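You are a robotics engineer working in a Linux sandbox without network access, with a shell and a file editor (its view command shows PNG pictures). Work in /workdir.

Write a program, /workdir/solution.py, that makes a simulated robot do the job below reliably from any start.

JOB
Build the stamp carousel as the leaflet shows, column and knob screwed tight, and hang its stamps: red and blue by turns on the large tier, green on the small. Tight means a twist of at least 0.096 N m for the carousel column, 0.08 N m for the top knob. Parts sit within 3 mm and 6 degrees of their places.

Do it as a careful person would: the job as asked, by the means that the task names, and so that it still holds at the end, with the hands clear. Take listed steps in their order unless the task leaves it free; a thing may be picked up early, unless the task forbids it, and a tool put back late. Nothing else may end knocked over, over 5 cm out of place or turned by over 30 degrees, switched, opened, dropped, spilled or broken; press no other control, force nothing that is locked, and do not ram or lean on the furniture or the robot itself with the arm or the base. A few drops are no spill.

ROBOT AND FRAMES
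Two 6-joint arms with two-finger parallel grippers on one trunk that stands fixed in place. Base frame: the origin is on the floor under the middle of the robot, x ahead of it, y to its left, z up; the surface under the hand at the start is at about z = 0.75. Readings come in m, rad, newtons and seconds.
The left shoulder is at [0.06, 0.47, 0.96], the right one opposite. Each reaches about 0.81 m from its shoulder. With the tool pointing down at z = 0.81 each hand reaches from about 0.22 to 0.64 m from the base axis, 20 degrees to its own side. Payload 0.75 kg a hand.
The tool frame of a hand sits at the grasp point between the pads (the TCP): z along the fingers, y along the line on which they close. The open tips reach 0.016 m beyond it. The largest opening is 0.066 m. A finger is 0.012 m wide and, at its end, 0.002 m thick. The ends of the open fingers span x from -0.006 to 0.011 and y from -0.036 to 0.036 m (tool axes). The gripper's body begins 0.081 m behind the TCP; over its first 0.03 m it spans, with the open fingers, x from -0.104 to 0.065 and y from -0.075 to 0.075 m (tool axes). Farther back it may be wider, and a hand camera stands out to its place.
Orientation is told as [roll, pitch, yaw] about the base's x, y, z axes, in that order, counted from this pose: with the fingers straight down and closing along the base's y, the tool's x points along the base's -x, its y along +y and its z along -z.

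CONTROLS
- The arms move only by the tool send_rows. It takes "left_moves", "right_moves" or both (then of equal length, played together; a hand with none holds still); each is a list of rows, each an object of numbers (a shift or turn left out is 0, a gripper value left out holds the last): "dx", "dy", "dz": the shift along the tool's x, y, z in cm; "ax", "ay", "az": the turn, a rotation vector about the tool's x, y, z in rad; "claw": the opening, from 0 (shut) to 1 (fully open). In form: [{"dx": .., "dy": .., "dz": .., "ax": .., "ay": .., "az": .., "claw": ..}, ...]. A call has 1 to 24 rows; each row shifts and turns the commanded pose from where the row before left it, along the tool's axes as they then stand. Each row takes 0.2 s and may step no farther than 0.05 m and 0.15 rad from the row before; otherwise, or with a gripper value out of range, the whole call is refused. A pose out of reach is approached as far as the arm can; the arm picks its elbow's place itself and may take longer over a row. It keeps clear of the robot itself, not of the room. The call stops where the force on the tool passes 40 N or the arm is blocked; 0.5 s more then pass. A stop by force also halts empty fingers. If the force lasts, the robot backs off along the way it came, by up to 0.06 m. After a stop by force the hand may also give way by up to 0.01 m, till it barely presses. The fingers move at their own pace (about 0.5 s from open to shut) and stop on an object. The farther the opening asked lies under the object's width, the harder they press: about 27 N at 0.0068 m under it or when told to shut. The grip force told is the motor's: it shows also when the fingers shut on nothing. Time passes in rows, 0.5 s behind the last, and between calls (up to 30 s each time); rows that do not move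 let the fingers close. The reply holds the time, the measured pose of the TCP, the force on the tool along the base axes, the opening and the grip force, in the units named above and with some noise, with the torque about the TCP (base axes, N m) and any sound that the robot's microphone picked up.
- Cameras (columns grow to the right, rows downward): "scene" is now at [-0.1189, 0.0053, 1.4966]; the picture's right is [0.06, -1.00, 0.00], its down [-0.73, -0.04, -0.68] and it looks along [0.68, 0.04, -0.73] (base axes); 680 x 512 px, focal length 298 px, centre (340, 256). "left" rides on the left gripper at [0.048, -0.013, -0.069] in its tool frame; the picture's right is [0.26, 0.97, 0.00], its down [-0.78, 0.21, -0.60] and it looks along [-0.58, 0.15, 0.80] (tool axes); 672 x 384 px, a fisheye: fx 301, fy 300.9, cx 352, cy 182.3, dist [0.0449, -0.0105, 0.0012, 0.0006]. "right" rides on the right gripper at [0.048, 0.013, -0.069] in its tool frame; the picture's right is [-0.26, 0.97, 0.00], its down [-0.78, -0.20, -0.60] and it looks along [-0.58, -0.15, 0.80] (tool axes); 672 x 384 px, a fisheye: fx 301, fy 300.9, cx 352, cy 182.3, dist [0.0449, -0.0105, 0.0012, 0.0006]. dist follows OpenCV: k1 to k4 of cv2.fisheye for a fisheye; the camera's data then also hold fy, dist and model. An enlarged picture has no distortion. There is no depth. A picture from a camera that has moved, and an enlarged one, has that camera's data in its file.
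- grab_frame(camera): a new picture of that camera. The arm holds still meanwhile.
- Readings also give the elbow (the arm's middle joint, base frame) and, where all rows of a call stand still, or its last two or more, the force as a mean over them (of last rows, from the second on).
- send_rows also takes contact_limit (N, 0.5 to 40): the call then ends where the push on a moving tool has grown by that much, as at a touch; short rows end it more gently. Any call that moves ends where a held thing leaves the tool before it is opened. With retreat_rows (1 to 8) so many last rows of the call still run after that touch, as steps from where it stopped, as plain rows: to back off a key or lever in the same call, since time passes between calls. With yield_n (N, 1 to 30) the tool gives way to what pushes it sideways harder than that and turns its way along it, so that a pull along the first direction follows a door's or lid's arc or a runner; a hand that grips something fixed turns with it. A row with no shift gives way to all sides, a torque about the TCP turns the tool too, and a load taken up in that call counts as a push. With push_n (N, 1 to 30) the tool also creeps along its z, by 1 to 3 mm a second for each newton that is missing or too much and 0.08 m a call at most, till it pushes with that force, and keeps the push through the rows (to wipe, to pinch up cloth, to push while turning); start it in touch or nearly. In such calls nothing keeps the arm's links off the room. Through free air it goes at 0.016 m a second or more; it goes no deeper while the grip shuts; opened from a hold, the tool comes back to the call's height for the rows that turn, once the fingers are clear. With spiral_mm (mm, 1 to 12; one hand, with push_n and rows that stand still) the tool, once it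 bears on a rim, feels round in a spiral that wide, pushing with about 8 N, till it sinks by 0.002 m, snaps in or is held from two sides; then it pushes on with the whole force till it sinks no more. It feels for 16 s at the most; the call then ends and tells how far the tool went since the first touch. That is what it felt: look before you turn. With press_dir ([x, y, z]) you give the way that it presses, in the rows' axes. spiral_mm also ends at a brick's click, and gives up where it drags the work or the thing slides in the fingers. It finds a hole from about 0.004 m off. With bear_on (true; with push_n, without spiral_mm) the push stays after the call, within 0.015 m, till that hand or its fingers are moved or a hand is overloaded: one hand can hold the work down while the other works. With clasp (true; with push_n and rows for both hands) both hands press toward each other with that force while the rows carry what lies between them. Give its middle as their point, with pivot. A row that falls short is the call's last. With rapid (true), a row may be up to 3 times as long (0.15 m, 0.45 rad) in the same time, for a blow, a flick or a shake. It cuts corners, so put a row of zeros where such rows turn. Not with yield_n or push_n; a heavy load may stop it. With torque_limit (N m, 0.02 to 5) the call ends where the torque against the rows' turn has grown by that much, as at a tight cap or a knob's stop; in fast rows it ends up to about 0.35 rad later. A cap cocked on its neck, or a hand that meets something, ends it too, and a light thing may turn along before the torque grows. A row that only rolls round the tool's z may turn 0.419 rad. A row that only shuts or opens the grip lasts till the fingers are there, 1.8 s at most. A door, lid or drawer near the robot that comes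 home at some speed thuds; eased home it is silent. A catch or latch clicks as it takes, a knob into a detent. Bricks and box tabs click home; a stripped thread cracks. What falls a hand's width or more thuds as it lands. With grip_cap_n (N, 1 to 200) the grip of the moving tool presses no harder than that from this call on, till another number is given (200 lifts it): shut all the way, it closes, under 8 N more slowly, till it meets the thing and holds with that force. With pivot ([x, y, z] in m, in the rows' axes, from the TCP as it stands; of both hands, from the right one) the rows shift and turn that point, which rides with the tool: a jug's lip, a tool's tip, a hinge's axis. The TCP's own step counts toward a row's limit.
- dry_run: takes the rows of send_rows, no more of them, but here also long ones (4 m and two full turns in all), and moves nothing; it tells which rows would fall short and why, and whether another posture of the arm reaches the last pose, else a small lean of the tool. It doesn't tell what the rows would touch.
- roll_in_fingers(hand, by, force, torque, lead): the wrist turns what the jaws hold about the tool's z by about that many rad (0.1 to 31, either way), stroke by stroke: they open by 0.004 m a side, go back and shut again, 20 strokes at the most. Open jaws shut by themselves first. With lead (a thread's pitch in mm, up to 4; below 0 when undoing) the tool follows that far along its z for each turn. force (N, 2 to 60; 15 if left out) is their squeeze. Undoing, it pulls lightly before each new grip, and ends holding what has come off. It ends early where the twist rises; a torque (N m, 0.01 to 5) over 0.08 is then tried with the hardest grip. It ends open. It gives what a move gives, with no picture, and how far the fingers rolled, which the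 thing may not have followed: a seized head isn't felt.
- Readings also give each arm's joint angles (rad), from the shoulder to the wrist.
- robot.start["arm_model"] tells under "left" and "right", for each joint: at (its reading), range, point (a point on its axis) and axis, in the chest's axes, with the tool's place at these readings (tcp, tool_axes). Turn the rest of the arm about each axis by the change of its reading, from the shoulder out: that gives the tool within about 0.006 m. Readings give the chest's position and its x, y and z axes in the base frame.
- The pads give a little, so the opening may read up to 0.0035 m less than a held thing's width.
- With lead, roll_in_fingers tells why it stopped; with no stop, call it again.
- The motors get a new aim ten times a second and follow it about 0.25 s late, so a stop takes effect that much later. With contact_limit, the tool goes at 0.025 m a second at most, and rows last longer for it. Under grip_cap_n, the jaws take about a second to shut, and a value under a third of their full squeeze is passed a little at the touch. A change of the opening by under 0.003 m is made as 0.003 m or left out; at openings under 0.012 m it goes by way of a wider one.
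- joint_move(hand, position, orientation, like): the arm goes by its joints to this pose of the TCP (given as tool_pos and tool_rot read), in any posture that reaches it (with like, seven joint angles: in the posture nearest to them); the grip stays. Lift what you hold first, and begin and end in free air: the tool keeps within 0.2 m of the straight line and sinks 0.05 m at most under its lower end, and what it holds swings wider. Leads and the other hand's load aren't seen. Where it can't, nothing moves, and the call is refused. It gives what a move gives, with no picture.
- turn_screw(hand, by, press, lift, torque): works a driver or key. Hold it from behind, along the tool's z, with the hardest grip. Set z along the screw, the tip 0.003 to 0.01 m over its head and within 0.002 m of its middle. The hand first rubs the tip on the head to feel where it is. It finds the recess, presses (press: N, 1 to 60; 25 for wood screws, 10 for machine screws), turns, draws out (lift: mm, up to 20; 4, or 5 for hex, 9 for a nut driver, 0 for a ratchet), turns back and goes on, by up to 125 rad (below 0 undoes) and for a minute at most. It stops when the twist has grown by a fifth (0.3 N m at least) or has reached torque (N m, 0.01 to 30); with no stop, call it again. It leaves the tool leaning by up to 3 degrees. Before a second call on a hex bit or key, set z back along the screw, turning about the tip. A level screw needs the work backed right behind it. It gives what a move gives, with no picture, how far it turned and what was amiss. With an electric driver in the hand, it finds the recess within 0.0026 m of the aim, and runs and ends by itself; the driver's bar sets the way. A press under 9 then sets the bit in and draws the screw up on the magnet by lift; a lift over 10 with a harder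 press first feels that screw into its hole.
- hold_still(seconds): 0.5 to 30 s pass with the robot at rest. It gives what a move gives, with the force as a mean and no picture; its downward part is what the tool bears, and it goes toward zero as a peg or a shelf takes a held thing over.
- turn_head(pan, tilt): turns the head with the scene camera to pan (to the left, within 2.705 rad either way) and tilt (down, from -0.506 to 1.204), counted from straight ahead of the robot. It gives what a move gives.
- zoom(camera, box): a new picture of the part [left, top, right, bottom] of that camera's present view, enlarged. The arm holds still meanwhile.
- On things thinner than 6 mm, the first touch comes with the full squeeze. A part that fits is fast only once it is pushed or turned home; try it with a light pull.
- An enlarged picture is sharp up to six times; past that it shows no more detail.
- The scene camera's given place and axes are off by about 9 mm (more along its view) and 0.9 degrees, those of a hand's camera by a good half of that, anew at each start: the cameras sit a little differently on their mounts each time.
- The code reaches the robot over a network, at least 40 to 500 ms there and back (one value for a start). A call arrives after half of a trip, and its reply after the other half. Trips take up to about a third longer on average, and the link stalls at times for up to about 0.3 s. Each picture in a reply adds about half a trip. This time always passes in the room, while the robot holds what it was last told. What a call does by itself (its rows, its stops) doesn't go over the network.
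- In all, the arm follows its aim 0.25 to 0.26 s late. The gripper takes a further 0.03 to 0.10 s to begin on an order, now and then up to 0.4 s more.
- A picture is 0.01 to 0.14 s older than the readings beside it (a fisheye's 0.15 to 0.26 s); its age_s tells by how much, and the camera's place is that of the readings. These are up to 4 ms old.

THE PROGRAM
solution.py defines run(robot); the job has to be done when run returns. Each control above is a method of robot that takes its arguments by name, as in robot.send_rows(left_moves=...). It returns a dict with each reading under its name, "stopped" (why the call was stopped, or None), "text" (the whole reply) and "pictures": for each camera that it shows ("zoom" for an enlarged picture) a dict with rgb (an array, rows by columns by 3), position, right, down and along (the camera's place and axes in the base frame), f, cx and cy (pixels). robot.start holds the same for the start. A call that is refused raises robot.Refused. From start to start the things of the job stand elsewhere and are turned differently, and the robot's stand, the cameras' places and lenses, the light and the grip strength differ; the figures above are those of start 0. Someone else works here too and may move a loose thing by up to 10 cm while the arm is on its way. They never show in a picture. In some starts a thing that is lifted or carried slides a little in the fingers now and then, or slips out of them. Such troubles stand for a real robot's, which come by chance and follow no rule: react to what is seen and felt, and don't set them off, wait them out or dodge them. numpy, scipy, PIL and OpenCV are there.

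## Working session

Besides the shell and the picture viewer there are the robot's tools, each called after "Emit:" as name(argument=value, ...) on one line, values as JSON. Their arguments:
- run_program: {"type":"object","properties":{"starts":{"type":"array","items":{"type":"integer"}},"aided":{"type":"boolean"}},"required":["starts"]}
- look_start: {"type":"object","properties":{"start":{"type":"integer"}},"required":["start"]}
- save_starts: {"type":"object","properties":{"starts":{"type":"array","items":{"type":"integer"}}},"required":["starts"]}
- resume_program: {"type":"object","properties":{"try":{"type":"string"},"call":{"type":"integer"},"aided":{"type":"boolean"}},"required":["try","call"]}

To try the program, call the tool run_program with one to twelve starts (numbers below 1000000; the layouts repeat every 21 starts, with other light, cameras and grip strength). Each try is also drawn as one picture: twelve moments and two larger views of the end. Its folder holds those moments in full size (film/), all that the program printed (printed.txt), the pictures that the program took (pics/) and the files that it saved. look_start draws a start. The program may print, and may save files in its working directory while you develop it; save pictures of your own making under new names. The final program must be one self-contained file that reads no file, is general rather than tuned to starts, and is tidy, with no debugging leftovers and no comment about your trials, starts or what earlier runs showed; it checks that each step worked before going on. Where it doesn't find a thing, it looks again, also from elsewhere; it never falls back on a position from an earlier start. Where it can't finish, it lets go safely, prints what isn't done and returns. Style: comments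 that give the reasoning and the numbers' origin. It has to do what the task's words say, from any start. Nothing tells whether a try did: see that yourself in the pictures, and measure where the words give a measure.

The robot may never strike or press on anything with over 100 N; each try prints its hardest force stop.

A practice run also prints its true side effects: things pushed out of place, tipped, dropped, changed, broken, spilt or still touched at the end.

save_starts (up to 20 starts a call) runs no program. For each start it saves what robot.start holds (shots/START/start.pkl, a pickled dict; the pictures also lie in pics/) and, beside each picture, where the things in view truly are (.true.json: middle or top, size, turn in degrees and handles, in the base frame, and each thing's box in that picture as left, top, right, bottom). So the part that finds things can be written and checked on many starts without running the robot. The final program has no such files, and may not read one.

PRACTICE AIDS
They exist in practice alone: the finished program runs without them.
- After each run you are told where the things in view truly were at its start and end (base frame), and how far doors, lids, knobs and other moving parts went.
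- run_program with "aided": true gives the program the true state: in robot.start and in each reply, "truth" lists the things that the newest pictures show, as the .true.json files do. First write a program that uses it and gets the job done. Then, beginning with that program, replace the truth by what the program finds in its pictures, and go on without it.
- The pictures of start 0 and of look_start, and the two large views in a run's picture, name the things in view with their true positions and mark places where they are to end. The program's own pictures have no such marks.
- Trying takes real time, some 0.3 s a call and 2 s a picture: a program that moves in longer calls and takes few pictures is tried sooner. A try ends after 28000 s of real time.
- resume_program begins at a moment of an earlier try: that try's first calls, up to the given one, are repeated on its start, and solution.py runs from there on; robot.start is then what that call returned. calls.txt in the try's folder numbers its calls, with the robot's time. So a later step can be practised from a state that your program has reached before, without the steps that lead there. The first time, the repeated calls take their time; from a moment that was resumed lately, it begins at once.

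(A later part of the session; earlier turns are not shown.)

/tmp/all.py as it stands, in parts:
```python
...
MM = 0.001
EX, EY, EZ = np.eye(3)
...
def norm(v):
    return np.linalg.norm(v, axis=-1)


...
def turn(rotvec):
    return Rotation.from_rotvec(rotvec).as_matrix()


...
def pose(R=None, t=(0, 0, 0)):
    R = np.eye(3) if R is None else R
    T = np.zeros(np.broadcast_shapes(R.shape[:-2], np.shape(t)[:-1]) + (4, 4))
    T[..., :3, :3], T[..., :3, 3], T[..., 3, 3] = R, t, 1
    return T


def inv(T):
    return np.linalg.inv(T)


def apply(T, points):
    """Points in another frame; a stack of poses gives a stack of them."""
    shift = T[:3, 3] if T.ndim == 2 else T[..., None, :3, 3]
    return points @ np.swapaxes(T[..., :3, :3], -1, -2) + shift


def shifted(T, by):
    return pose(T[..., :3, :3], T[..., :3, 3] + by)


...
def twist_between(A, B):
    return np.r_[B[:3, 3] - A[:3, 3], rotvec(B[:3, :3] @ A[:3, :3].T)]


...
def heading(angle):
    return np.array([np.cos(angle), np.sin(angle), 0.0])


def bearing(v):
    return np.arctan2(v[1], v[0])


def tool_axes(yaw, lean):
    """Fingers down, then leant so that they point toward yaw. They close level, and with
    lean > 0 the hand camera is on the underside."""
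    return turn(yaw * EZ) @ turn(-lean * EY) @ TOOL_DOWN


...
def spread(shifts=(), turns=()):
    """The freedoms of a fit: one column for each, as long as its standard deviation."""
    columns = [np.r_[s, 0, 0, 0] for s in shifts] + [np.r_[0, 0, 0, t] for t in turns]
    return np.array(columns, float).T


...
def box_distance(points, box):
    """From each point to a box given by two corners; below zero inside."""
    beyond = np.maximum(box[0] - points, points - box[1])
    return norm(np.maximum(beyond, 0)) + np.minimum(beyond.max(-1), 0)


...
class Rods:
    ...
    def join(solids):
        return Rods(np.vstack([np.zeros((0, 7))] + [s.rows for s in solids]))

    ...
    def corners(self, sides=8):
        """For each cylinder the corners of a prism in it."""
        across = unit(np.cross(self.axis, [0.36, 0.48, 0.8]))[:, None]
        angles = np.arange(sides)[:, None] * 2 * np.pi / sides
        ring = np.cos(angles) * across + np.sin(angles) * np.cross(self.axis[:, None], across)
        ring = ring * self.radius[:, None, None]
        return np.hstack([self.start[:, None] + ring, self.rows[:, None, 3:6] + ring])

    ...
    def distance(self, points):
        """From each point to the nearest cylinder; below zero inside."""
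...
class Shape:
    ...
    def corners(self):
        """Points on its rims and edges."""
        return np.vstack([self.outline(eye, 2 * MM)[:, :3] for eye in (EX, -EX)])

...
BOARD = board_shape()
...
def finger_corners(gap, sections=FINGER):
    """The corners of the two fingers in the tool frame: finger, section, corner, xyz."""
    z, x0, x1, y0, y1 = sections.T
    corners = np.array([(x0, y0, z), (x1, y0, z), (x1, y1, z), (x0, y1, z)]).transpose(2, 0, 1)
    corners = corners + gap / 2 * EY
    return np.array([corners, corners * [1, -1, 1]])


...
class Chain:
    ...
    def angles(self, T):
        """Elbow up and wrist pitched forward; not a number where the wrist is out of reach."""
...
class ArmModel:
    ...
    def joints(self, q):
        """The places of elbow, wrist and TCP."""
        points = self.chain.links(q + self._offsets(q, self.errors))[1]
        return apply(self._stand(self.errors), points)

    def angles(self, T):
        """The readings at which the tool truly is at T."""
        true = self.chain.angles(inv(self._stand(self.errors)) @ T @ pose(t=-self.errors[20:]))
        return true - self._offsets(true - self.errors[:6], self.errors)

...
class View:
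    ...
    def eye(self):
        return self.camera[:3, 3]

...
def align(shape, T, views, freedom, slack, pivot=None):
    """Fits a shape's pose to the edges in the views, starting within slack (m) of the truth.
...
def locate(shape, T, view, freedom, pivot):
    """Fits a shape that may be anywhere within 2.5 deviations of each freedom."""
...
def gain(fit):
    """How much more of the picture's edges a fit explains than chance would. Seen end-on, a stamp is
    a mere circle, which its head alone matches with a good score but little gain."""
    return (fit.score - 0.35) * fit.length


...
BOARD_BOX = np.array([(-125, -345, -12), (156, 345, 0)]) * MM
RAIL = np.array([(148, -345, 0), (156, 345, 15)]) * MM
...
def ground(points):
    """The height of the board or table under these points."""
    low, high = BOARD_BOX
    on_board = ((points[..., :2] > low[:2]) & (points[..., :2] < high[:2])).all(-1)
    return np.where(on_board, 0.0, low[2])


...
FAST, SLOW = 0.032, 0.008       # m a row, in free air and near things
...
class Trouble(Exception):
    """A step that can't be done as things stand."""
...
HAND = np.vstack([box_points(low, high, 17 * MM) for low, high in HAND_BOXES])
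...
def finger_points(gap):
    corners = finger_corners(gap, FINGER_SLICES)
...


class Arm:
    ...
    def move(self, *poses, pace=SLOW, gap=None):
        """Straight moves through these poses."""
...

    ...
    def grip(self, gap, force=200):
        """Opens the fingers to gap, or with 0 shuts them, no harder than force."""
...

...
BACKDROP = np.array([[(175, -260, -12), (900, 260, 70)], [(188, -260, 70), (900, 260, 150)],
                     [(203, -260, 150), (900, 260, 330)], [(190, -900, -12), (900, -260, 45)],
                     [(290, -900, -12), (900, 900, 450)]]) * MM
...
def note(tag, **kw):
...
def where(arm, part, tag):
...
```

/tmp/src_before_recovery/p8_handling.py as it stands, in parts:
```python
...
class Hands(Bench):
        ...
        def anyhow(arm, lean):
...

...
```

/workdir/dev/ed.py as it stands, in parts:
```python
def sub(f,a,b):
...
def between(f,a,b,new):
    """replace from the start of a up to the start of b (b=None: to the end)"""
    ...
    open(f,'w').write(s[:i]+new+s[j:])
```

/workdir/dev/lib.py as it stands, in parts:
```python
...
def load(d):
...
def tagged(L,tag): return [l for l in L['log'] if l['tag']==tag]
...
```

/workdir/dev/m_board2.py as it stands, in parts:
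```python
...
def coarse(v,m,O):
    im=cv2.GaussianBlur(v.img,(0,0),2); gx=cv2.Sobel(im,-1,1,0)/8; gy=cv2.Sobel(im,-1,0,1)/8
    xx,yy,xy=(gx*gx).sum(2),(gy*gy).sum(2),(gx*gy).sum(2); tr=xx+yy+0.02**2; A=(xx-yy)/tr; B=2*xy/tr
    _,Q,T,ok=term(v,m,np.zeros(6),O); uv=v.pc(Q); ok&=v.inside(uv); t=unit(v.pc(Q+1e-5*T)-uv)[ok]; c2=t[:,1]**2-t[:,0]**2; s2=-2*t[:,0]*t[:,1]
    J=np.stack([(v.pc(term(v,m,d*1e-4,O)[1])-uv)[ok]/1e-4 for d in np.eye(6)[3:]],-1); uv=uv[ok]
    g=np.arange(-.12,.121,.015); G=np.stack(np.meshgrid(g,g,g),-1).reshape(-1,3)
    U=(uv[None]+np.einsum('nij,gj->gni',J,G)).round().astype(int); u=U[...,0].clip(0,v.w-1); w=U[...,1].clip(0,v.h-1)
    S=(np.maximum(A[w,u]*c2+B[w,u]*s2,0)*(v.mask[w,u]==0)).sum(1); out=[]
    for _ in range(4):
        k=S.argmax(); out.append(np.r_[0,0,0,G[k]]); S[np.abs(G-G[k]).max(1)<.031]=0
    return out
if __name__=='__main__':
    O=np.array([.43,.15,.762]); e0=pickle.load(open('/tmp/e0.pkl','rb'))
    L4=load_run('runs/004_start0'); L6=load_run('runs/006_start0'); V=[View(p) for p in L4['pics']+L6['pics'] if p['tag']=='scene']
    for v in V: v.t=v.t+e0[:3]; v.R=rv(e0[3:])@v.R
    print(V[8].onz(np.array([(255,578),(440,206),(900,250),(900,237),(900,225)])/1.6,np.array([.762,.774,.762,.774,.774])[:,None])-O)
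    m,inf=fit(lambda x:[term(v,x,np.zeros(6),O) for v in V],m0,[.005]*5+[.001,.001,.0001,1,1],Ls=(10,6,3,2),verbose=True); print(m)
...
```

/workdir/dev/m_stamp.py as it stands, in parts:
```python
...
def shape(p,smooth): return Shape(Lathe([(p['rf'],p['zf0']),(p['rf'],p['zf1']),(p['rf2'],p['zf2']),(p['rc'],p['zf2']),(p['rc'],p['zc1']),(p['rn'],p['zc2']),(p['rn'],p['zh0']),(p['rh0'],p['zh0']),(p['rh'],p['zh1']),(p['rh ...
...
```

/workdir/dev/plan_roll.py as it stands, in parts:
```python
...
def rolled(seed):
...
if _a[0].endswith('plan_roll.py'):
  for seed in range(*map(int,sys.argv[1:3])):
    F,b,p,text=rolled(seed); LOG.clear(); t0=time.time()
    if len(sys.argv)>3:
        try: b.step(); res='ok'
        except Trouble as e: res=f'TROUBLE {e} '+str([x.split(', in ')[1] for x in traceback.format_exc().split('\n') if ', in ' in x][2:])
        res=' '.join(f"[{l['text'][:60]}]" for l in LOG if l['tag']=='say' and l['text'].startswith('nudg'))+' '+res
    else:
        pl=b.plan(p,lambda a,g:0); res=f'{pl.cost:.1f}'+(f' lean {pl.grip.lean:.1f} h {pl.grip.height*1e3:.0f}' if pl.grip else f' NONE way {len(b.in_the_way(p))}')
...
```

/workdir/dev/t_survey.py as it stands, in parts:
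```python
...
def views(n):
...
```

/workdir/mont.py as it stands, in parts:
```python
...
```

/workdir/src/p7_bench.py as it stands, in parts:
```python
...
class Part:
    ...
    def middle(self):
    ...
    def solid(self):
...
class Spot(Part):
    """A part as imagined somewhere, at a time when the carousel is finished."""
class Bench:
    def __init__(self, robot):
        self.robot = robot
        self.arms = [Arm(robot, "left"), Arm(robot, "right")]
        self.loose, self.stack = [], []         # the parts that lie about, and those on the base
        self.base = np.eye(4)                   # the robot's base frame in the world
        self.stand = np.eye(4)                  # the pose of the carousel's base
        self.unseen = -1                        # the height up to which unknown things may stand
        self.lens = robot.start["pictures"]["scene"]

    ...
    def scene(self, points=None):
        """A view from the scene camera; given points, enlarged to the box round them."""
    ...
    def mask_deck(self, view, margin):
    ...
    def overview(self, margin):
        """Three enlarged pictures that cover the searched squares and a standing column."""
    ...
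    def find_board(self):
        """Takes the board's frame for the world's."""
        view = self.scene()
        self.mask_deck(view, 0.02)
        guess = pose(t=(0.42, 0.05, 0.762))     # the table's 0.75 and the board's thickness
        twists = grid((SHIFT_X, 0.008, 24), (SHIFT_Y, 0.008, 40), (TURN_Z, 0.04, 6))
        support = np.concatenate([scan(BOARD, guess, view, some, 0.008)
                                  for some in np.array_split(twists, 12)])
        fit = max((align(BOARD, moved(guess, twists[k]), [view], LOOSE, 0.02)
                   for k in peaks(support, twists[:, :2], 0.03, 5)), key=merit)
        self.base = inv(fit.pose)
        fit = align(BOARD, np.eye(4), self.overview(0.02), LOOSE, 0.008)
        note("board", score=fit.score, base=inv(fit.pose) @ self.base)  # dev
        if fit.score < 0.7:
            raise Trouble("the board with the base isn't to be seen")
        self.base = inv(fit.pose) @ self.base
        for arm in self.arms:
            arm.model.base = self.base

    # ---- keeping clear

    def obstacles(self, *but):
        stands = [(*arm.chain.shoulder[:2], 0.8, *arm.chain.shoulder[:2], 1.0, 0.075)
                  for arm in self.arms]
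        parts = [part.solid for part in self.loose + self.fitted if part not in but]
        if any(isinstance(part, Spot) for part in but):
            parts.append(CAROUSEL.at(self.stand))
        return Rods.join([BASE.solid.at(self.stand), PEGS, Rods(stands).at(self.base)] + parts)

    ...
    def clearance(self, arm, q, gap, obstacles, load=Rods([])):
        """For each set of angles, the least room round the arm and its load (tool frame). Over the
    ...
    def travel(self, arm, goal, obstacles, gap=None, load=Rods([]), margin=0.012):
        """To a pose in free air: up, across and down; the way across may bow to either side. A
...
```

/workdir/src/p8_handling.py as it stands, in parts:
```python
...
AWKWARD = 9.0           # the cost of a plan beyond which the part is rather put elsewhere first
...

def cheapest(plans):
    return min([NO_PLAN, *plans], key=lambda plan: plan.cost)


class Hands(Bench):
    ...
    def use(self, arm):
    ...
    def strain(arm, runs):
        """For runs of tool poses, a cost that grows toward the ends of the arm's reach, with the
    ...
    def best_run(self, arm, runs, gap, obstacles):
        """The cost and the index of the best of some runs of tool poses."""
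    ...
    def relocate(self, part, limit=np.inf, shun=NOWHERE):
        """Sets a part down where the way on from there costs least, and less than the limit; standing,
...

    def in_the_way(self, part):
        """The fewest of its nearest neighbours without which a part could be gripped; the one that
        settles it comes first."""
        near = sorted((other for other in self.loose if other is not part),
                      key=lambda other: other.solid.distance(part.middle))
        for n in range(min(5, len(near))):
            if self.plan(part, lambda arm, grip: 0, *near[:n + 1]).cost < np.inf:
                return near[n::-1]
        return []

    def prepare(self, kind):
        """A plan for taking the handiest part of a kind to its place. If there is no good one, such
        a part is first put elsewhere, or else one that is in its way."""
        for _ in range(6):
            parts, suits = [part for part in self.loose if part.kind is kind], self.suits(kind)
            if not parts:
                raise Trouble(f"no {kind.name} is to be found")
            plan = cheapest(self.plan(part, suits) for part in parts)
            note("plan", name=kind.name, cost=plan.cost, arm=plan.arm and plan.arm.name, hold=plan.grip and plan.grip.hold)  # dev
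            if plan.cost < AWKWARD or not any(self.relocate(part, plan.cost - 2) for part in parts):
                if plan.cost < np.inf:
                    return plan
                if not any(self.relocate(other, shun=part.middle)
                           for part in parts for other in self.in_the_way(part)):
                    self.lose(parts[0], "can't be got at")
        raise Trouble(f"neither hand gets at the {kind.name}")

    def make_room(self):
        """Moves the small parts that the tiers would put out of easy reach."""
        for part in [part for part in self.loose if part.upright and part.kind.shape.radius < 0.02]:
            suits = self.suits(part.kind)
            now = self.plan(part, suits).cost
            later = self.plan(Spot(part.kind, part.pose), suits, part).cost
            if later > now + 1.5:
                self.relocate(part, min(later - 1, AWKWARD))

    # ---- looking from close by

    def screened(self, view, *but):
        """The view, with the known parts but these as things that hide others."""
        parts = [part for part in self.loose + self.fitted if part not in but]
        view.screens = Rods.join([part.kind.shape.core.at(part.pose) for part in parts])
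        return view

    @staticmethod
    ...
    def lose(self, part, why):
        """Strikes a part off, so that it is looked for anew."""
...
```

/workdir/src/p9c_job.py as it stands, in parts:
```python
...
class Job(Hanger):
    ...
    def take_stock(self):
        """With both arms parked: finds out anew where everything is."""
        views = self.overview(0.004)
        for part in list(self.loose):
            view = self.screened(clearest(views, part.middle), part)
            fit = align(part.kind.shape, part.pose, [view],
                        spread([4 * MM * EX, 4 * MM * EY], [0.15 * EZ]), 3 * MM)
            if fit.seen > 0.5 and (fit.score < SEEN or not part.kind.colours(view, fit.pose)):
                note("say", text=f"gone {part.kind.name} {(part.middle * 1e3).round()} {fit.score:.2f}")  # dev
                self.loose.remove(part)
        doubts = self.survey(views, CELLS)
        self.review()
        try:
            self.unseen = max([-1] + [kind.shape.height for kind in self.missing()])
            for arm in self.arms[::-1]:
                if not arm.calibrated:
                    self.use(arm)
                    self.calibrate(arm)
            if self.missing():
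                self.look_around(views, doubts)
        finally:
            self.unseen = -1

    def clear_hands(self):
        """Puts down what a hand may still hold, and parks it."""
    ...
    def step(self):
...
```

```bash
cd /workdir && cat > /tmp/e3.py <<'E'
exec(open('/workdir/dev/ed.py').read())
sub('p8_handling.py','''def cheapest(plans):''','''def anyhow(arm, grip):
    """The further cost of a grip, where the part only has to be taken."""
    return 0


def cheapest(plans):''')
between('p8_handling.py','    def in_the_way(self, part):','    # ---- looking from close by','''    def in_the_way(self, part):
        """The fewest of its nearest neighbours without which a part could be gripped; the one that
        settles it comes first."""
        near = sorted((other for other in self.loose if other is not part),
                      key=lambda other: other.solid.distance(part.middle))[:5]
        if self.plan(part, anyhow, *near).cost == np.inf:
            return []
        return next(near[:n][::-1] for n in range(6) if self.plan(part, anyhow, *near[:n]).cost < np.inf)

    def free(self, part):
        """Moves one of the neighbours that are in a part's way, and tells whether it did."""
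        return any(self.relocate(other, shun=part.middle) for other in self.in_the_way(part))

    def prepare(self, kind):
        """A plan for taking the handiest part of a kind to its place. If there is no good one, such
        a part is first put elsewhere, or else one that is in its way, or else it is pushed."""
        for _ in range(6):
            parts, suits = [part for part in self.loose if part.kind is kind], self.suits(kind)
            if not parts:
                raise Trouble(f"no {kind.name} is to be found")
            plan = cheapest(self.plan(part, suits) for part in parts)
            note("plan", name=kind.name, cost=plan.cost, arm=plan.arm and plan.arm.name, hold=plan.grip and plan.grip.hold)  # dev
            if plan.cost < AWKWARD or not any(self.relocate(part, plan.cost - 2) for part in parts):
                if plan.cost < np.inf:
                    return plan
                if not any(self.free(part) for part in parts):
                    for part in parts:
                        self.nudge(part)
                    self.lose(parts[0], "can't be got at")
        raise Trouble(f"neither hand gets at the {kind.name}")

    def make_room(self):
        """Moves the small parts that the tiers would put out of easy reach."""
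        for part in [part for part in self.loose if part.kind.shape.radius < 0.02]:
            suits = self.suits(part.kind) if part.upright else anyhow
            others = self.in_the_way(part)
            later = self.plan(Spot(part.kind, part.pose), suits, part, *others).cost
            if later > self.plan(part, suits, *others).cost + 1.5:
                for _ in others:
                    self.free(part)
                self.relocate(part, min(later - 1, AWKWARD) if part.upright else np.inf)

    # ---- pushing a part that has rolled where the open fingers don't get round it

    def openness(self, part, shifts):
        """How freely a part would lie after each of these shifts, made in turn; or -1 from where
        it meets something or leaves its ground."""
        obstacles, floor = self.obstacles(part), ground(part.middle)
        points = apply(part.pose, part.kind.shape.corners[::5]) + shifts[:, None]
        room = self.room(points, obstacles).min(1)
        fits = (room > min(room[0], 0) - MM) & (ground(points) == floor).all(1)
        if floor < 0:
            room = np.minimum(room, box_distance(points, BOARD_BOX).min(1))
        beyond = norm((points - self.stand[:3, 3])[..., :2]).min(1)
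        return np.where(np.minimum.accumulate(fits), np.minimum(room, 0.025) + np.minimum(beyond, 0.13), -1)

    @staticmethod
    def behind(part, side):
        """Tool poses with the shut fingertips 3 mm from a part on this side of it, from 4 mm over
        the ground to the height of a lying stamp's axis."""
        axes = np.array([tool_axes(bearing(side) + yaw, lean) for yaw in np.arange(12) * np.pi / 6
                         for lean in (0, 0.45, 0.8, -0.45)])
        tips = apply(pose(axes), finger_corners(0)[:, 0].reshape(-1, 3))
        floor = ground(part.middle)
        tools = np.vstack([pose(axes, np.r_[part.middle[:2], height]
                                - np.c_[tips.mean(1)[:, :2], tips[..., 2].min(1)])
                           for height in (floor + 4 * MM, min(part.middle[2], floor + 12 * MM))])
        own = np.vstack([HAND, finger_points(0)])
        for _ in range(50):
            tools = shifted(tools, np.outer(part.solid.distance(apply(tools, own)).min(1) < 3 * MM, 2 * MM * side))
        return tools

    def nudge(self, part):
        """Pushes a part toward the open, if it can be done; it then has to be looked for anew. A push
        that isn't square may slide off, and one from a side just tried is tried last."""
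        pushes, lengths = [], np.arange(25) * 5 * MM
        for k in range(16):
            side = heading(bearing(part.pose[:3, 2]) + k * np.pi / 8)
            for slant in (0, 0.5, -0.5):
                way = -turn(slant * EZ) @ side
                gains = self.openness(part, lengths[:, None] * way)
                pushes += [((gains[n] - gains[0] - 0.1 * lengths[n]) / (1 + 2 * abs(slant))
                            / 4 ** self.tried.count((part.kind, k)), k, side, way, lengths[n])
                           for n in (5, 10, 16, 24)]
        obstacles, starts = self.obstacles(part), {}
        for worth, k, side, way, length in sorted(pushes, key=lambda push: -push[0]):
            for arm in self.arms * int(worth > 0):
                if (arm, k) not in starts:
                    tools = self.behind(part, side)
                    tools = tools[self.strain(arm, tools[:, None]) < np.inf]
                    starts[arm, k] = tools[self.clearance(arm, arm.model.angles(tools), 0, obstacles) > 2 * MM]
                runs = shifted(starts[arm, k][:, None], np.outer([0, *np.linspace(0, 1, 6), 0.9], (length + 3 * MM) * way))
                runs[:, [0, -1]] = runs[:, [0, -1]] @ pose(t=-0.035 * EZ)
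                cost, best = self.best_run(arm, runs, 0, obstacles)
                if cost < np.inf:
                    note("say", text=f"nudging {part.kind.name} {(way * length * 1e3).round()} {arm.name} side {k} slant {np.arccos(-way @ side):.1f} tool z {runs[best, 0, :3, 2].round(1)} worth {worth * 1e3:.0f}")  # dev
                    self.use(arm)
                    self.tried.append((part.kind, k))
                    self.travel(arm, runs[best, 0], self.obstacles(), gap=0)
                    arm.move(runs[best, 1])
                    arm.move(runs[best, -2], runs[best, -1], pace=SLOW / 2)
                    part.pushed = way * length  # dev
                    self.lose(part, "had to be pushed out")

''')
sub('p7_bench.py','''    # ---- keeping clear
''','''    def follow_board(self, views):
        """The board is loose. If it has been shifted, the world frame goes with it."""
        flat = spread([0.015 * EX, 0.015 * EY], [0.03 * EZ])
        still = align(BOARD, np.eye(4), views, flat, 3 * MM)
        fit = align(BOARD, locate(BOARD, np.eye(4), views[1], flat, np.zeros(3)).pose, views, flat, 8 * MM)
        fit = fit if fit.score > still.score + 0.05 else still
        note("say", text=f"board {fit.score:.2f} at {(twist_between(np.eye(4), fit.pose) * 1e3).round(1)[[0, 1, 5]]}")  # dev
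        if fit.score > 0.6 and norm(apply(fit.pose, BOARD_BOX) - BOARD_BOX).max() > 3 * MM:
            self.rebase(fit.pose)
            for view in views:
                view.camera = inv(fit.pose) @ view.camera

    def rebase(self, board):
        self.base = inv(board) @ self.base
        for arm in self.arms:
            arm.model.base, arm.model.sightings = self.base, []

    # ---- keeping clear
''')
sub('p7_bench.py','''        self.base = inv(fit.pose)
        fit = align''','''        self.rebase(fit.pose)
        fit = align''')
sub('p7_bench.py','''        self.base = inv(fit.pose) @ self.base
        for arm in self.arms:
            arm.model.base = self.base

''','''        self.rebase(fit.pose)

''')
sub('p7_bench.py','''        view = self.scene()
        self.mask_deck(view, 0.02)
''','''        self.base = np.eye(4)
        view = self.scene()
        self.mask_deck(view, 0.02)
''')
sub('p9c_job.py','''        views = self.overview(0.004)
''','''        views = self.overview(0.004)
        self.follow_board(views)
''')
sub('/workdir/dev/plan_roll.py','''        try: b.step(); res='ok'
        except Trouble as e: res=f'TROUBLE {e} '+str([x.split(', in ')[1] for x in traceback.format_exc().split('\\n') if ', in ' in x][2:])
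''','''        for _ in range(4):
            try: b.step(); res='ok'; break
            except Trouble as e:
                res=f'TROUBLE {e} '+str([x.split(', in ')[1] for x in traceback.format_exc().split('\\n') if ', in ' in x][2:])
                if 'pushed' not in str(e): break
                p.pose=shifted(p.pose,p.pushed); b.loose.append(p); b.clear_hands()
''')
sub('/workdir/dev/plan_roll.py',"for seed in range(*map(int,sys.argv[1:3])):","for seed in (map(int,sys.argv[1].split(',')) if ',' in sys.argv[1] else range(*map(int,sys.argv[1:3]))):")
sub('/workdir/dev/plan_roll.py',"l['text'][:60]","l['text'].split(' ',2)[2].replace('stamp ','')")
E
python3 /tmp/e3.py
(timeout 560 python3 dev/plan_roll.py 2,9,11,13,16,19,22,26,30,32,38,40,41,42,48,51,54,63,64 0 go > /tmp/r1.txt 2>&1 &); timeout 560 python3 dev/plan_roll.py 65,67,70,77,78,79,88,90,92,94,96,100,101,102,107,108,111,114,116 0 go > /tmp/r2.txt 2>&1; cat /tmp/r1.txt /tmp/r2.txt | cut -c1-260
```

```text
2 lay16 lv3 sleeve r1 [133. 354.  -4.] edge [[80. -0.  0.] left side 0 slant 0.0 tool z [-0.  -0.4 -0.9] worth 16] ok cpu 7
/tmp/all.py:1628: RuntimeWarning: invalid value encountered in arccos
  note("say", text=f"nudging {part.kind.name} {(way * length * 1e3).round()} {arm.name} side {k} slant {np.arccos(-way @ side):.1f} tool z {runs[best, 0, :3, 2].round(1)} worth {worth * 1e3:.0f}")  # dev
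9 lay7 lv18 green stamp r1 [ -3. -81.  12.] base [[-80.   2.   0.] right side 1 slant nan tool z [ 0.   0.7 -0.7] worth 50] ok cpu 43
11 lay2 lv5 bush r0 [-52.  50.   5.] base [[75. 93.  0.] left side 9 slant 0.5 tool z [-0.1 -0.7 -0.7] worth 40] ok cpu 12
13 lay16 lv18 green stamp r1 [ 48. -83.  12.] base [[-107.  -54.    0.] right side 3 slant 0.0 tool z [ 0.   0.7 -0.7] worth 81] ok cpu 16
16 lay9 lv18 green stamp r1 [115. -43.  12.] rail [[ -31. -116.    0.] right side 13 slant 0.0 tool z [ 0.2  0.7 -0.7] worth 52] ok cpu 13
19 lay9 lv6 knob r1 [134.   7.  15.] rail  TROUBLE the knob can't be got at ['build', 'catch_thread', 'prepare', 'lose'] cpu 15
22 lay14 lv3 sleeve r1 [122. 231.   8.] part [[-47. -16.   0.] left side 10 slant 0.0 tool z [ 0.2 -0.7 -0.7] worth 17] ok cpu 5
26 lay16 lv6 knob r2 [131.  29.  13.] rail  TROUBLE the knob can't be got at ['build', 'catch_thread', 'prepare', 'lose'] cpu 15
30 lay2 lv5 bush r1 [-35.  61.  10.] base [[87. 83.  0.] left side 14 slant 0.0 tool z [ 0.2 -0.7 -0.7] worth 82] ok cpu 11
32 lay16 lv5 bush r1 [-136.  -36.   -2.] edge [[ -26. -117.    0.] left side 1 slant 0.0 tool z [ 0.  0. -1.] worth 10] ok cpu 34
38 lay3 lv6 knob r2 [132. -75.  13.] rail  TROUBLE the knob can't be got at ['build', 'catch_thread', 'prepare', 'lose'] cpu 10
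40 lay9 lv7 red stamp r1 [-59. -41.  12.] base [[  7. -80.   0.] left side 0 slant 0.5 tool z [ 0.6 -0.3 -0.7] worth 24] ok cpu 42
41 lay12 lv18 green stamp r1 [123. -88.  12.] rail [[ -29. -116.    0.] right side 7 slant 0.5 tool z [ 0.1  0.4 -0.9] worth 12] ok cpu 20
42 lay0 lv14 blue stamp r1 [135. -92.  12.] rail  TROUBLE the blue stamp can't be got at ['hang', 'prepare', 'lose'] cpu 16
48 lay2 lv6 knob r1 [134.  10.  15.] rail  TROUBLE the knob can't be got at ['build', 'catch_thread', 'prepare', 'lose'] cpu 14
51 lay5 lv18 green stamp r1 [-17. -88.  12.] base [[ 24. -76.   0.] right side 3 slant 0.0 tool z [-0.2  0.7 -0.7] worth 84] ok cpu 15
54 lay5 lv1 bush r1 [-39.  62.  10.] base [[-73. -32.   0.] left side 15 slant 0.0 tool z [ 0.4 -0.  -0.9] worth 59] ok cpu 8
63 lay7 lv18 green stamp r1 [-37. -65.  12.] base [[ 80. -89.   0.] right side 1 slant 0.5 tool z [-0.1  0.7 -0.7] worth 40] ok cpu 36
64 lay9 lv18 green stamp r1 [ -4. -88.  12.] base [[100. -67.   0.] right side 13 slant nan tool z [ 0.   0.7 -0.7] worth 75] ok cpu 20
65 lay2 lv0 column r1 [41. 53. 10.] base [[23. 11.  0.] left side 9 slant 0.5 tool z [-0.2 -0.4 -0.9] worth 10] ok cpu 99
67 lay14 lv6 knob r0 [133. -43.  11.] rail  TROUBLE the knob can't be got at ['build', 'catch_thread', 'prepare', 'lose'] cpu 15
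70 lay12 lv6 knob r2 [ 41. -66.  13.] base [[48. 14.  0.] right side 6 slant 0.0 tool z [-0.1  0.4 -0.9] worth 47] [[   0. -120.    0.] right side 0 slant 0.5 tool z [-0.   0.4 -0.9] worth 15] TROUBLE the right arm finds no way ['build', 'catch_thread', 'prepa
77 lay0 lv14 blue stamp r1 [118. -86.  12.] rail  TROUBLE the blue stamp can't be got at ['hang', 'prepare', 'lose'] cpu 20
78 lay14 lv6 knob r0 [133. -72.  11.] rail  TROUBLE the knob can't be got at ['build', 'catch_thread', 'prepare', 'lose'] cpu 15
79 lay2 lv18 green stamp r1 [ 48. -65.  12.] base [[49.  8.  0.] left side 9 slant 0.5 tool z [ 0.2  0.4 -0.9] worth 16] TROUBLE the green stamp can't be got at ['hang', 'prepare', 'lose'] cpu 49
88 lay9 lv5 bush r1 [-61.  40.  10.] base [[15. 79.  0.] left side 2 slant 0.0 tool z [ 0.7 -0.1 -0.7] worth 70] ok cpu 9
90 lay12 lv3 sleeve r1 [100. 353.  -4.] edge [[120.  -0.   0.] left side 0 slant 0.0 tool z [-0.  -0.4 -0.9] worth 13] ok cpu 7
92 lay7 lv18 green stamp r1 [-14. -81.  12.] base [[-80.  -6.   0.] right side 10 slant 0.0 tool z [-0.1  0.7 -0.7] worth 68] ok cpu 36
94 lay0 lv5 bush r1 [40. 59. 10.] base [[78. 16.  0.] left side 15 slant 0.5 tool z [ 0.2 -0.7 -0.7] worth 43] ok cpu 11
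96 lay16 lv18 green stamp r1 [ 41. -62.  12.] base [[-106.  -56.    0.] right side 7 slant 0.5 tool z [ 0.   0.7 -0.7] worth 27] ok cpu 42
100 lay14 lv7 red stamp r1 [  3. -71.  12.] base  TROUBLE the red stamp can't be got at ['hang', 'prepare', 'lose'] cpu 33
101 lay5 lv14 blue stamp r1 [-64. -65.  12.] base [[ 10. -49.   0.] left side 4 slant 0.0 tool z [ 0.7 -0.2 -0.7] worth 46] ok cpu 30
102 lay7 lv5 bush r1 [138. 162.  10.] rail [[-20.  46.   0.] left side 6 slant 0.5 tool z [ 0.4  0.2 -0.9] worth 7] ok cpu 8
107 lay2 lv18 green stamp r1 [ 46. -57.  12.] base  TROUBLE the green stamp can't be got at ['hang', 'prepare', 'lose'] cpu 28
108 lay0 lv18 green stamp r1 [ 33. -63.  12.] base [[25.  0.  0.] right side 8 slant 0.5 tool z [ 0.   0.7 -0.7] worth 6] TROUBLE the green stamp can't be got at ['hang', 'prepare', 'lose'] cpu 55
111 lay7 lv5 bush r0 [ 71. -12.   5.] base  TROUBLE the bush can't be got at ['build', 'thread', 'prepare', 'lose'] cpu 13
114 lay2 lv18 green stamp r1 [  3. -71.  12.] base [[109. -50.   0.] left side 8 slant 0.5 tool z [ 0.6  0.4 -0.7] worth 29] ok cpu 37
```

```bash
cd /workdir && cat > /tmp/n1.py <<'E'
import sys; seeds=sys.argv[1]; sys.argv=['x']; exec(open('/workdir/dev/plan_roll.py').read())
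def why(b,arm,T,obs):
    P=apply(T,np.vstack([HAND,finger_points(0)])); isf=np.arange(len(P))>=len(HAND); q=arm.model.angles(T); J=arm.model.joints(q)
    link=np.vstack([np.linspace(J[0],J[1],8),apply(T,np.array([(0,0,-.17)]))])
    d={'rail':box_distance(P,RAIL),'back':np.min([box_distance(P,x) for x in BACKDROP],0),'obs':obs.distance(P),'h':5*b.height(P)}
    o={k+('F' if isf[v.argmin()] else 'H'):v.min() for k,v in d.items()}; o['link']=b.room(link,obs).min()-.035
    k=min(o,key=o.get); return o[k],k
for seed in map(int,seeds.split(',')):
    F,b,p,text=rolled(seed); print(text); obs=b.obstacles(p)
    for k in range(0,16):
        side=heading(bearing(p.pose[:3,2])+k*np.pi/8); tools=b.behind(p,side); out=''
        for arm in b.arms:
            t=tools[b.strain(arm,tools[:,None])<np.inf]
            w=sorted([(why(b,arm,T,obs),i) for i,T in enumerate(t)],reverse=True)
            out+=f" | {arm.name[0]} n{len(t)} "+' '.join(f'{x[0][1]}{x[0][0]*1e3:.1f}' for x in w[:3])
        g=[b.openness(p,np.arange(25)[:,None]*5*MM*(-turn(s*EZ)@side)) for s in (0,.5,-.5)]
        print(k,side[:2].round(1),' '.join(f'{(x.max()-x[0])*1e3:.0f}' for x in g),out)
E
python3 /tmp/n1.py 78,111,100
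```

```text
78 lay14 lv6 knob r0 [133. -72.  11.] rail
0 [1. 0.] 9 16 5  | l n20 obsH-3.2 backH-9.1 backH-11.3 | r n0 
1 [0.9 0.4] 15 24 8  | l n26 obsH-0.7 backH-6.3 backF-10.2 | r n0 
2 [0.7 0.7] 24 24 13  | l n24 railF-3.0 obsH-3.4 railF-3.6 | r n0 
3 [0.4 0.9] 24 0 21  | l n30 railF-1.4 backH-1.5 backH-1.6 | r n0 
4 [0. 1.] 0 0 24  | l n49 obsH6.0 obsH3.3 obsH0.9 | r n0 
5 [-0.4  0.9] 0 0 11  | l n52 obsH6.0 obsH5.9 obsH4.2 | r n0 
6 [-0.7  0.7] 0 0 0  | l n56 obsH4.1 backH3.2 backH3.2 | r n0 
7 [-0.9  0.4] 0 0 0  | l n56 backH11.4 backH9.5 obsH6.4 | r n0 
8 [-1.  0.] 0 0 0  | l n55 backH10.4 obsF9.6 backH7.1 | r n0 
9 [-0.9 -0.4] 0 0 0  | l n50 backH6.4 backH6.4 obsH3.9 | r n0 
10 [-0.7 -0.7] 0 0 0  | l n28 obsH1.1 obsH0.1 obsH-0.3 | r n0 
11 [-0.4 -0.9] 0 1 0  | l n20 obsH2.2 obsH0.1 obsH-1.1 | r n0 
12 [-0. -1.] 0 3 0  | l n26 railF9.9 obsH7.3 obsH4.1 | r n0 
13 [ 0.4 -0.9] 3 4 0  | l n20 railF1.0 backH0.3 backH0.3 | r n0 
14 [ 0.7 -0.7] 4 6 2  | l n22 railF-2.4 railF-3.0 railF-3.3 | r n0 
15 [ 0.9 -0.4] 6 11 3  | l n21 backF-2.6 backH-6.3 backH-10.9 | r n0 
111 lay7 lv5 bush r0 [ 71. -12.   5.] base
0 [1. 0.] 0 11 0  | l n64 obsH1.9 obsH1.2 obsH0.8 | r n9 obsF1.5 obsF-0.8 obsF-0.8
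1 [0.9 0.4] 0 55 0  | l n67 obsF0.6 obsF0.5 obsH0.4 | r n6 obsH-4.7 obsH-5.3 link-6.3
2 [0.7 0.7] 47 57 0  | l n66 obsF-0.1 obsH-0.1 obsF-0.3 | r n4 obsH-0.0 obsH-1.0 obsH-5.7
3 [0.4 0.9] 58 82 36  | l n74 obsH0.8 obsF-0.1 obsF-0.1 | r n5 obsH0.3 obsH-2.8 obsH-3.8
4 [0. 1.] 78 67 63  | l n80 obsH-0.1 obsH-0.2 obsF-0.3 | r n6 obsH-0.9 obsH-1.0 obsH-3.1
5 [-0.4  0.9] 68 78 68  | l n76 obsF-0.4 obsH-0.5 obsH-0.5 | r n12 obsF-2.6 obsH-3.4 obsF-4.2
6 [-0.7  0.7] 82 69 56  | l n78 obsH-0.5 obsH-1.4 obsH-1.4 | r n12 obsF-3.2 obsF-3.2 obsF-3.4
7 [-0.9  0.4] 71 66 74  | l n76 obsF-0.9 obsF-1.1 obsF-1.1 | r n16 obsF-2.2 obsF-2.3 obsF-2.4
8 [-1.  0.] 67 69 73  | l n74 obsH-0.8 obsH-1.5 obsH-1.6 | r n14 obsF-2.3 obsH-2.4 obsF-2.8
9 [-0.9 -0.4] 67 78 67  | l n74 obsF-0.8 obsH-1.0 obsH-1.2 | r n18 obsF-2.2 obsF-2.3 obsF-2.7
10 [-0.7 -0.7] 75 92 67  | l n68 obsF-0.1 obsH-1.1 obsF-1.1 | r n20 obsF-1.2 obsF-1.3 obsF-1.9
11 [-0.4 -0.9] 92 75 72  | l n68 obsH0.5 obsF0.3 obsF0.1 | r n22 obsF0.1 obsF-0.2 obsF-0.7
12 [-0. -1.] 82 46 87  | l n65 obsF1.5 obsF0.6 obsF0.5 | r n14 obsF-1.8 obsF-2.3 obsF-2.8
13 [ 0.4 -0.9] 55 0 89  | l n66 obsF0.6 obsF0.5 obsH0.4 | r n16 obsF0.2 obsF-0.5 obsF-1.3
14 [ 0.7 -0.7] 5 0 63  | l n68 obsH2.0 obsH1.5 obsF1.3 | r n15 obsH0.6 obsF0.3 obsF0.3
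15 [ 0.9 -0.4] 0 0 20  | l n70 backH2.1 obsH1.1 obsH0.8 | r n14 obsF-0.6 obsF-0.7 obsF-0.8
100 lay14 lv7 red stamp r1 [  3. -71.  12.] base
0 [-1. -0.] 49 0 83  | l n74 obsF4.3 obsF3.5 obsF3.1 | r n6 obsH-0.2 obsH-0.6 obsH-0.7
1 [-0.9 -0.4] 0 0 56  | l n75 obsF1.9 obsH1.9 obsF1.7 | r n11 obsF1.7 obsH-0.7 obsF-1.9
2 [-0.7 -0.7] 0 0 0  | l n72 obsF1.7 obsH1.1 obsF0.8 | r n12 obsH-0.7 obsF-1.9 obsF-2.0
3 [-0.4 -0.9] 0 0 0  | l n69 obsF-0.2 obsF-0.2 obsF-0.6 | r n2 obsF-1.3 obsH-2.9
4 [ 0. -1.] 0 0 0  | l n74 obsH0.7 obsF0.4 obsF0.3 | r n4 obsF-0.9 obsH-1.7 obsH-2.9
5 [ 0.4 -0.9] 0 0 0  | l n70 obsF2.3 obsH2.0 obsH1.3 | r n4 obsF-1.0 obsH-1.7 obsF-3.3
6 [ 0.7 -0.7] 0 0 0  | l n66 obsH2.2 obsF2.1 obsH2.1 | r n2 obsH-1.4 obsF-4.6
7 [ 0.9 -0.4] 0 55 0  | l n63 obsF2.9 obsF2.8 obsH2.4 | r n4 obsF-2.2 obsH-2.9 obsH-3.7
8 [1. 0.] 0 25 0  | l n64 obsF0.7 obsF0.6 obsH0.6 | r n1 obsH-2.6
9 [0.9 0.4] 22 19 0  | l n67 obsF0.0 obsH-0.0 obsF-0.2 | r n0 
10 [0.7 0.7] 31 20 63  | l n72 obsH-1.3 obsH-1.7 obsH-2.0 | r n0 
11 [0.4 0.9] 20 22 25  | l n76 obsF-2.1 obsF-2.1 obsF-2.1 | r n2 obsF-2.1 obsH-3.7
12 [-0.  1.] 21 67 20  | l n77 obsH-0.8 obsF-2.1 obsF-2.1 | r n0 
13 [-0.4  0.9] 45 52 21  | l n77 obsH-2.0 obsF-2.1 obsF-2.1 | r n2 obsH-3.4 obsH-3.7
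14 [-0.7  0.7] 53 69 24  | l n80 obsH-1.5 obsH-1.8 obsF-2.1 | r n4 obsF-2.1 obsF-2.6 obsH-3.7
15 [-0.9  0.4] 78 0 55  | l n79 obsF0.7 obsF0.7 obsF0.3 | r n4 obsH-0.8 obsH-1.4 obsF-1.7
```

```bash
cd /workdir
python3 - <<'E'
exec(open('/workdir/dev/lib.py').read())
for d in sorted(glob.glob('runs/019_*')):
    L=load(d)
    for l in tagged(L,'say'):
        if l['text'].startswith('hex'): print(d[9:],l['call'],' '.join(l['text'].split()))
print()
for d in sorted(glob.glob('runs/019_*')):
    L=load(d); S=[l for l in tagged(L,'say') if l['text'].startswith(('stroke','turning knob'))]
    k=[i for i,l in enumerate(S) if l['text'].startswith('turning knob')]
    if not k: continue
    S=S[k[0]:]; print(d[9:],S[0]['text'],'idle',S[1]['text'].split('idle')[1].split('gap')[0])
    print('   ',' '.join(l['text'].split()[3] for l in S[1:] if l['text'].startswith('stroke')),'| last',S[-1]['text'].split()[1],'gap',[l['text'].split('gap ')[1].split()[0] for l in S[-3:]])
E
```

```text
start0 197 hex gap 21.3 idle [0.11 0.14 0.1 ] twists [0.06 0.09 0.13 0.14 0.19 0.18]
start10 189 hex gap 22.1 idle [0.08 0.13 0.13] twists [0.11 0.11 0.15 0.15 0.51 0.51]
start12 175 hex gap 21.4 idle [ 0.11 0.11 -0.04] twists [0.14 0.17 0.2 ]
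start13 183 hex gap 21.4 idle [0.08 0.09 0.09] twists [0.07 0.12 0.16 0.18 0.2 ]
start14 209 hex gap 21.4 idle [0.09 0.1 0.04] twists [0.17 0.16 0.18 0.2 ]
start16 171 hex gap 21.4 idle [0.1 0.11 0.12] twists [0.12 0.14 0.19 0.21]
start19 193 hex gap 22.4 idle [0.17 0.11 0.14] twists [0.09 0.11 0.18 0.17 0.14 0.13 0.45 0.4 ]
start2 176 hex gap 21.7 idle [0.08 0.15 0.07] twists [0.14 0.16 0.16 0.19 0.2 ]
start3 190 hex gap 21.4 idle [0.06 0.11 0.06] twists [0.13 0.2 0.19]
start4 202 hex gap 22.2 idle [0.1 0.1 0.1] twists [0.13 0.1 0.18 0.14 0.16 0.41 0.52]
start6 211 hex gap 21.6 idle [0.11 0.12 0.12] twists [0.08 0.11 0.16 0.17 0.16 0.38 0.52]
start9 184 hex gap 21.5 idle [-0. 0.09 0.09] twists [0.14 0.2 0.27]

start0 turning knob with left lean -0.00 angle 3.14 cost 1.24 idle  [-0.02 -0.01  0.  ] 
    0.00 0.02 0.03 0.03 0.03 0.03 0.02 -0.02 0.04 0.00 0.15 0.25 | last 34.6 gap ['28.8', '28.8', '28.8']
start10 turning knob with left lean -0.00 angle 3.14 cost 1.23 idle  [ 0.01  0.01 -0.02] 
    0.05 0.06 0.02 0.05 0.03 0.06 0.05 0.04 0.08 0.03 0.04 0.37 0.30 | last 37.7 gap ['28.7', '28.7', '28.7']
start12 turning knob with left lean -0.00 angle 3.14 cost 1.22 idle  [-0.04 -0.01  0.  ] Traceback (most recent call last):
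  File "<stdin>", line 12, in <module>
IndexError: list index out of range
```

```bash
cd /workdir && python3 - <<'E'
exec(open('/workdir/dev/lib.py').read())
for d in sorted(glob.glob('runs/019_*')):
    L=load(d); S=[l for l in tagged(L,'say') if l['text'].startswith(('stroke ','turning knob','TROUBLE'))]
    k=[i for i,l in enumerate(S) if l['text'].startswith('turning knob')]
    if not k: continue
    S=S[k[0]:]; print(d[9:],S[0]['text'],'idle',[l for l in S if 'idle' in l['text']][0]['text'].split('idle')[1].split('gap')[0])
    print('   ',' '.join(l['text'].split()[3]+'/'+l['text'].split('gap ')[1].split()[0][1:] if 'idle' in l['text'] else '|'+l['text'][:12] for l in S[1:20]))
    print('    stand',[tuple((l['now'][:2,3]*1e3).round().astype(int).tolist()) for l in tagged(L,'stack') if S[0]['call']<=l['call']<=S[0]['call']+110 and l['score']>.48][::2])
E
```

```text
start0 turning knob with left lean -0.00 angle 3.14 cost 1.24 idle  [-0.02 -0.01  0.  ] 
    0.00/8.8 0.02/8.8 0.03/8.8 0.03/8.8 0.03/8.8 0.03/8.8 0.02/8.8 -0.02/8.8 0.04/8.8 0.00/8.8 0.15/8.8 0.25/8.8
    stand [(-6, -2), (-5, -2), (-5, -2), (-5, -2), (-5, -2), (-5, -3), (-5, -3), (-5, -3)]
start10 turning knob with left lean -0.00 angle 3.14 cost 1.23 idle  [ 0.01  0.01 -0.02] 
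    0.05/9.0 0.06/9.0 0.02/9.0 0.05/9.0 0.03/9.0 0.06/8.7 0.05/8.7 0.04/9.0 0.08/8.7 0.03/8.7 0.04/8.7 0.37/8.7 0.30/8.7
    stand [(-1, 2), (-1, 2), (-1, 2), (-1, 2), (0, 2), (0, 2), (0, 2), (0, 2)]
start12 turning knob with left lean -0.00 angle 3.14 cost 1.22 idle  [-0.04 -0.01  0.  ] 
    0.01/8.8 0.03/8.8 0.02/8.8 0.00/8.8 -0.02/8.8 0.03/8.8 0.02/8.8 0.01/8.8 -0.00/8.8 0.05/8.8 0.01/8.8 |TROUBLE Trou |turning knob 0.31/8.8 0.32/8.8 |TROUBLE Trou |TROUBLE Trou |TROUBLE Trou |TROUBLE Trou
    stand [(-7, 4), (-7, 4), (-7, 4), (-7, 3), (-7, 4), (-7, 4), (-7, 4), (-7, 4)]
start13 turning knob with left lean 0.63 angle 2.62 cost 1.54 idle  [0.11 0.12 0.1 ] 
    0.11/9.2 0.15/8.9 0.13/8.9 0.13/9.2 0.11/8.9 0.11/8.9 0.09/9.2 0.18/8.9 0.09/8.9 0.14/9.2 0.12/8.9 0.13/8.9 0.11/9.2 0.40/8.6 0.27/8.9
    stand [(-7, 4), (-8, 5), (-9, 3), (-8, 3), (-8, 3), (-8, 3), (-7, 3)]
start14 turning knob with left lean -0.00 angle 3.14 cost 1.22 idle  [ 0.02 -0.   -0.01] 
    0.06/8.9 0.05/8.6 0.02/8.9 0.08/8.9 -0.01/8.9 0.03/8.9 0.05/8.6 0.03/8.9 0.01/8.9 -0.00/8.9 0.14/8.9 |TROUBLE Trou |turning knob 0.37/8.9 0.31/8.9 |TROUBLE Trou
    stand [(4, 14), (4, 14), (5, 14), (5, 13), (5, 13), (4, 14), (4, 14), (4, 14)]
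start16 turning knob with left lean -0.00 angle 3.14 cost 1.22 idle  [-0.01 -0.03  0.02] 
    0.02/8.8 -0.00/8.8 0.01/8.8 0.03/8.8 -0.01/8.8 0.01/8.8 0.01/8.8 0.04/8.8 0.05/8.8 0.02/8.8 0.02/8.8 0.42/8.8 0.36/8.8 |TROUBLE Trou
    stand [(-1, 0), (0, -1), (0, -1), (1, -2), (1, -2), (1, -3), (1, -2), (2, -2)]
start19 turning knob with left lean -0.00 angle 3.14 cost 1.34 idle  [-0.02  0.01 -0.03] 
    0.05/8.9 0.06/8.9 0.02/8.9 0.03/8.9 0.04/8.9 0.05/8.6 0.03/8.9 0.03/8.9 0.04/8.9 0.05/8.9 0.01/8.9 0.18/8.9 0.07/8.9 0.07/8.9 0.11/8.9 0.21/8.9
    stand [(1, 0), (1, -1), (1, -1), (1, -1), (1, -1), (2, -2), (2, -2)]
start2 turning knob with left lean -0.00 angle 3.14 cost 1.24 idle  [0.03 0.03 0.  ] 
    0.01/8.9 0.02/8.9 -0.03/8.9 0.07/8.9 0.02/8.9 0.06/8.9 0.07/8.9 0.05/8.9 0.07/8.9 0.05/8.9 0.13/8.9 0.26/8.9
    stand [(-4, 0), (-3, -1), (-3, -1), (-4, -1), (-4, -1), (-3, 0), (-4, 0), (-4, 0)]
start3 turning knob with left lean -0.00 angle 3.14 cost 1.22 idle  [0.05 0.01 0.01] 
    0.03/9.2 0.01/9.2 0.05/9.2 0.03/8.8 0.03/9.2 0.02/9.2 0.03/9.2 0.02/9.2 0.05/9.2 0.03/9.2 0.15/9.2 0.08/3.5 |TROUBLE Trou |turning knob 0.08/8.8 0.22/8.1 0.29/8.3
    stand [(-11, 5), (-11, 4), (-11, 4), (-11, 5), (-11, 5), (-11, 5), (-12, 5)]
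start4 turning knob with left lean -0.00 angle 3.14 cost 1.22 idle  [ 0.02 -0.02  0.  ] 
    0.02/8.8 0.07/8.8 0.02/8.8 0.04/8.8 0.01/8.8 0.07/8.8 0.06/8.8 0.06/8.8 0.07/8.8 0.05/8.8 0.15/8.8 0.21/9.1 |TROUBLE Trou |TROUBLE Trou |TROUBLE Trou |TROUBLE Trou
    stand [(-1, 1), (0, 1), (0, 1), (0, 1), (0, 1), (0, 1), (0, 1), (1, 1)]
start6 turning knob with left lean -0.00 angle 3.14 cost 1.26 idle  [0.   0.02 0.03] 
    0.03/9.3 0.04/9.3 0.03/9.3 0.02/9.1 0.03/9.1 0.08/9.1 0.00/8.8 0.01/8.8 0.05/8.8 0.05/8.8 0.01/8.8 0.49/8.8 0.41/8.7 |TROUBLE Trou
    stand [(-11, 4), (-11, 3), (-11, 3), (-11, 3), (-11, 3), (-11, 3), (-11, 4)]
```

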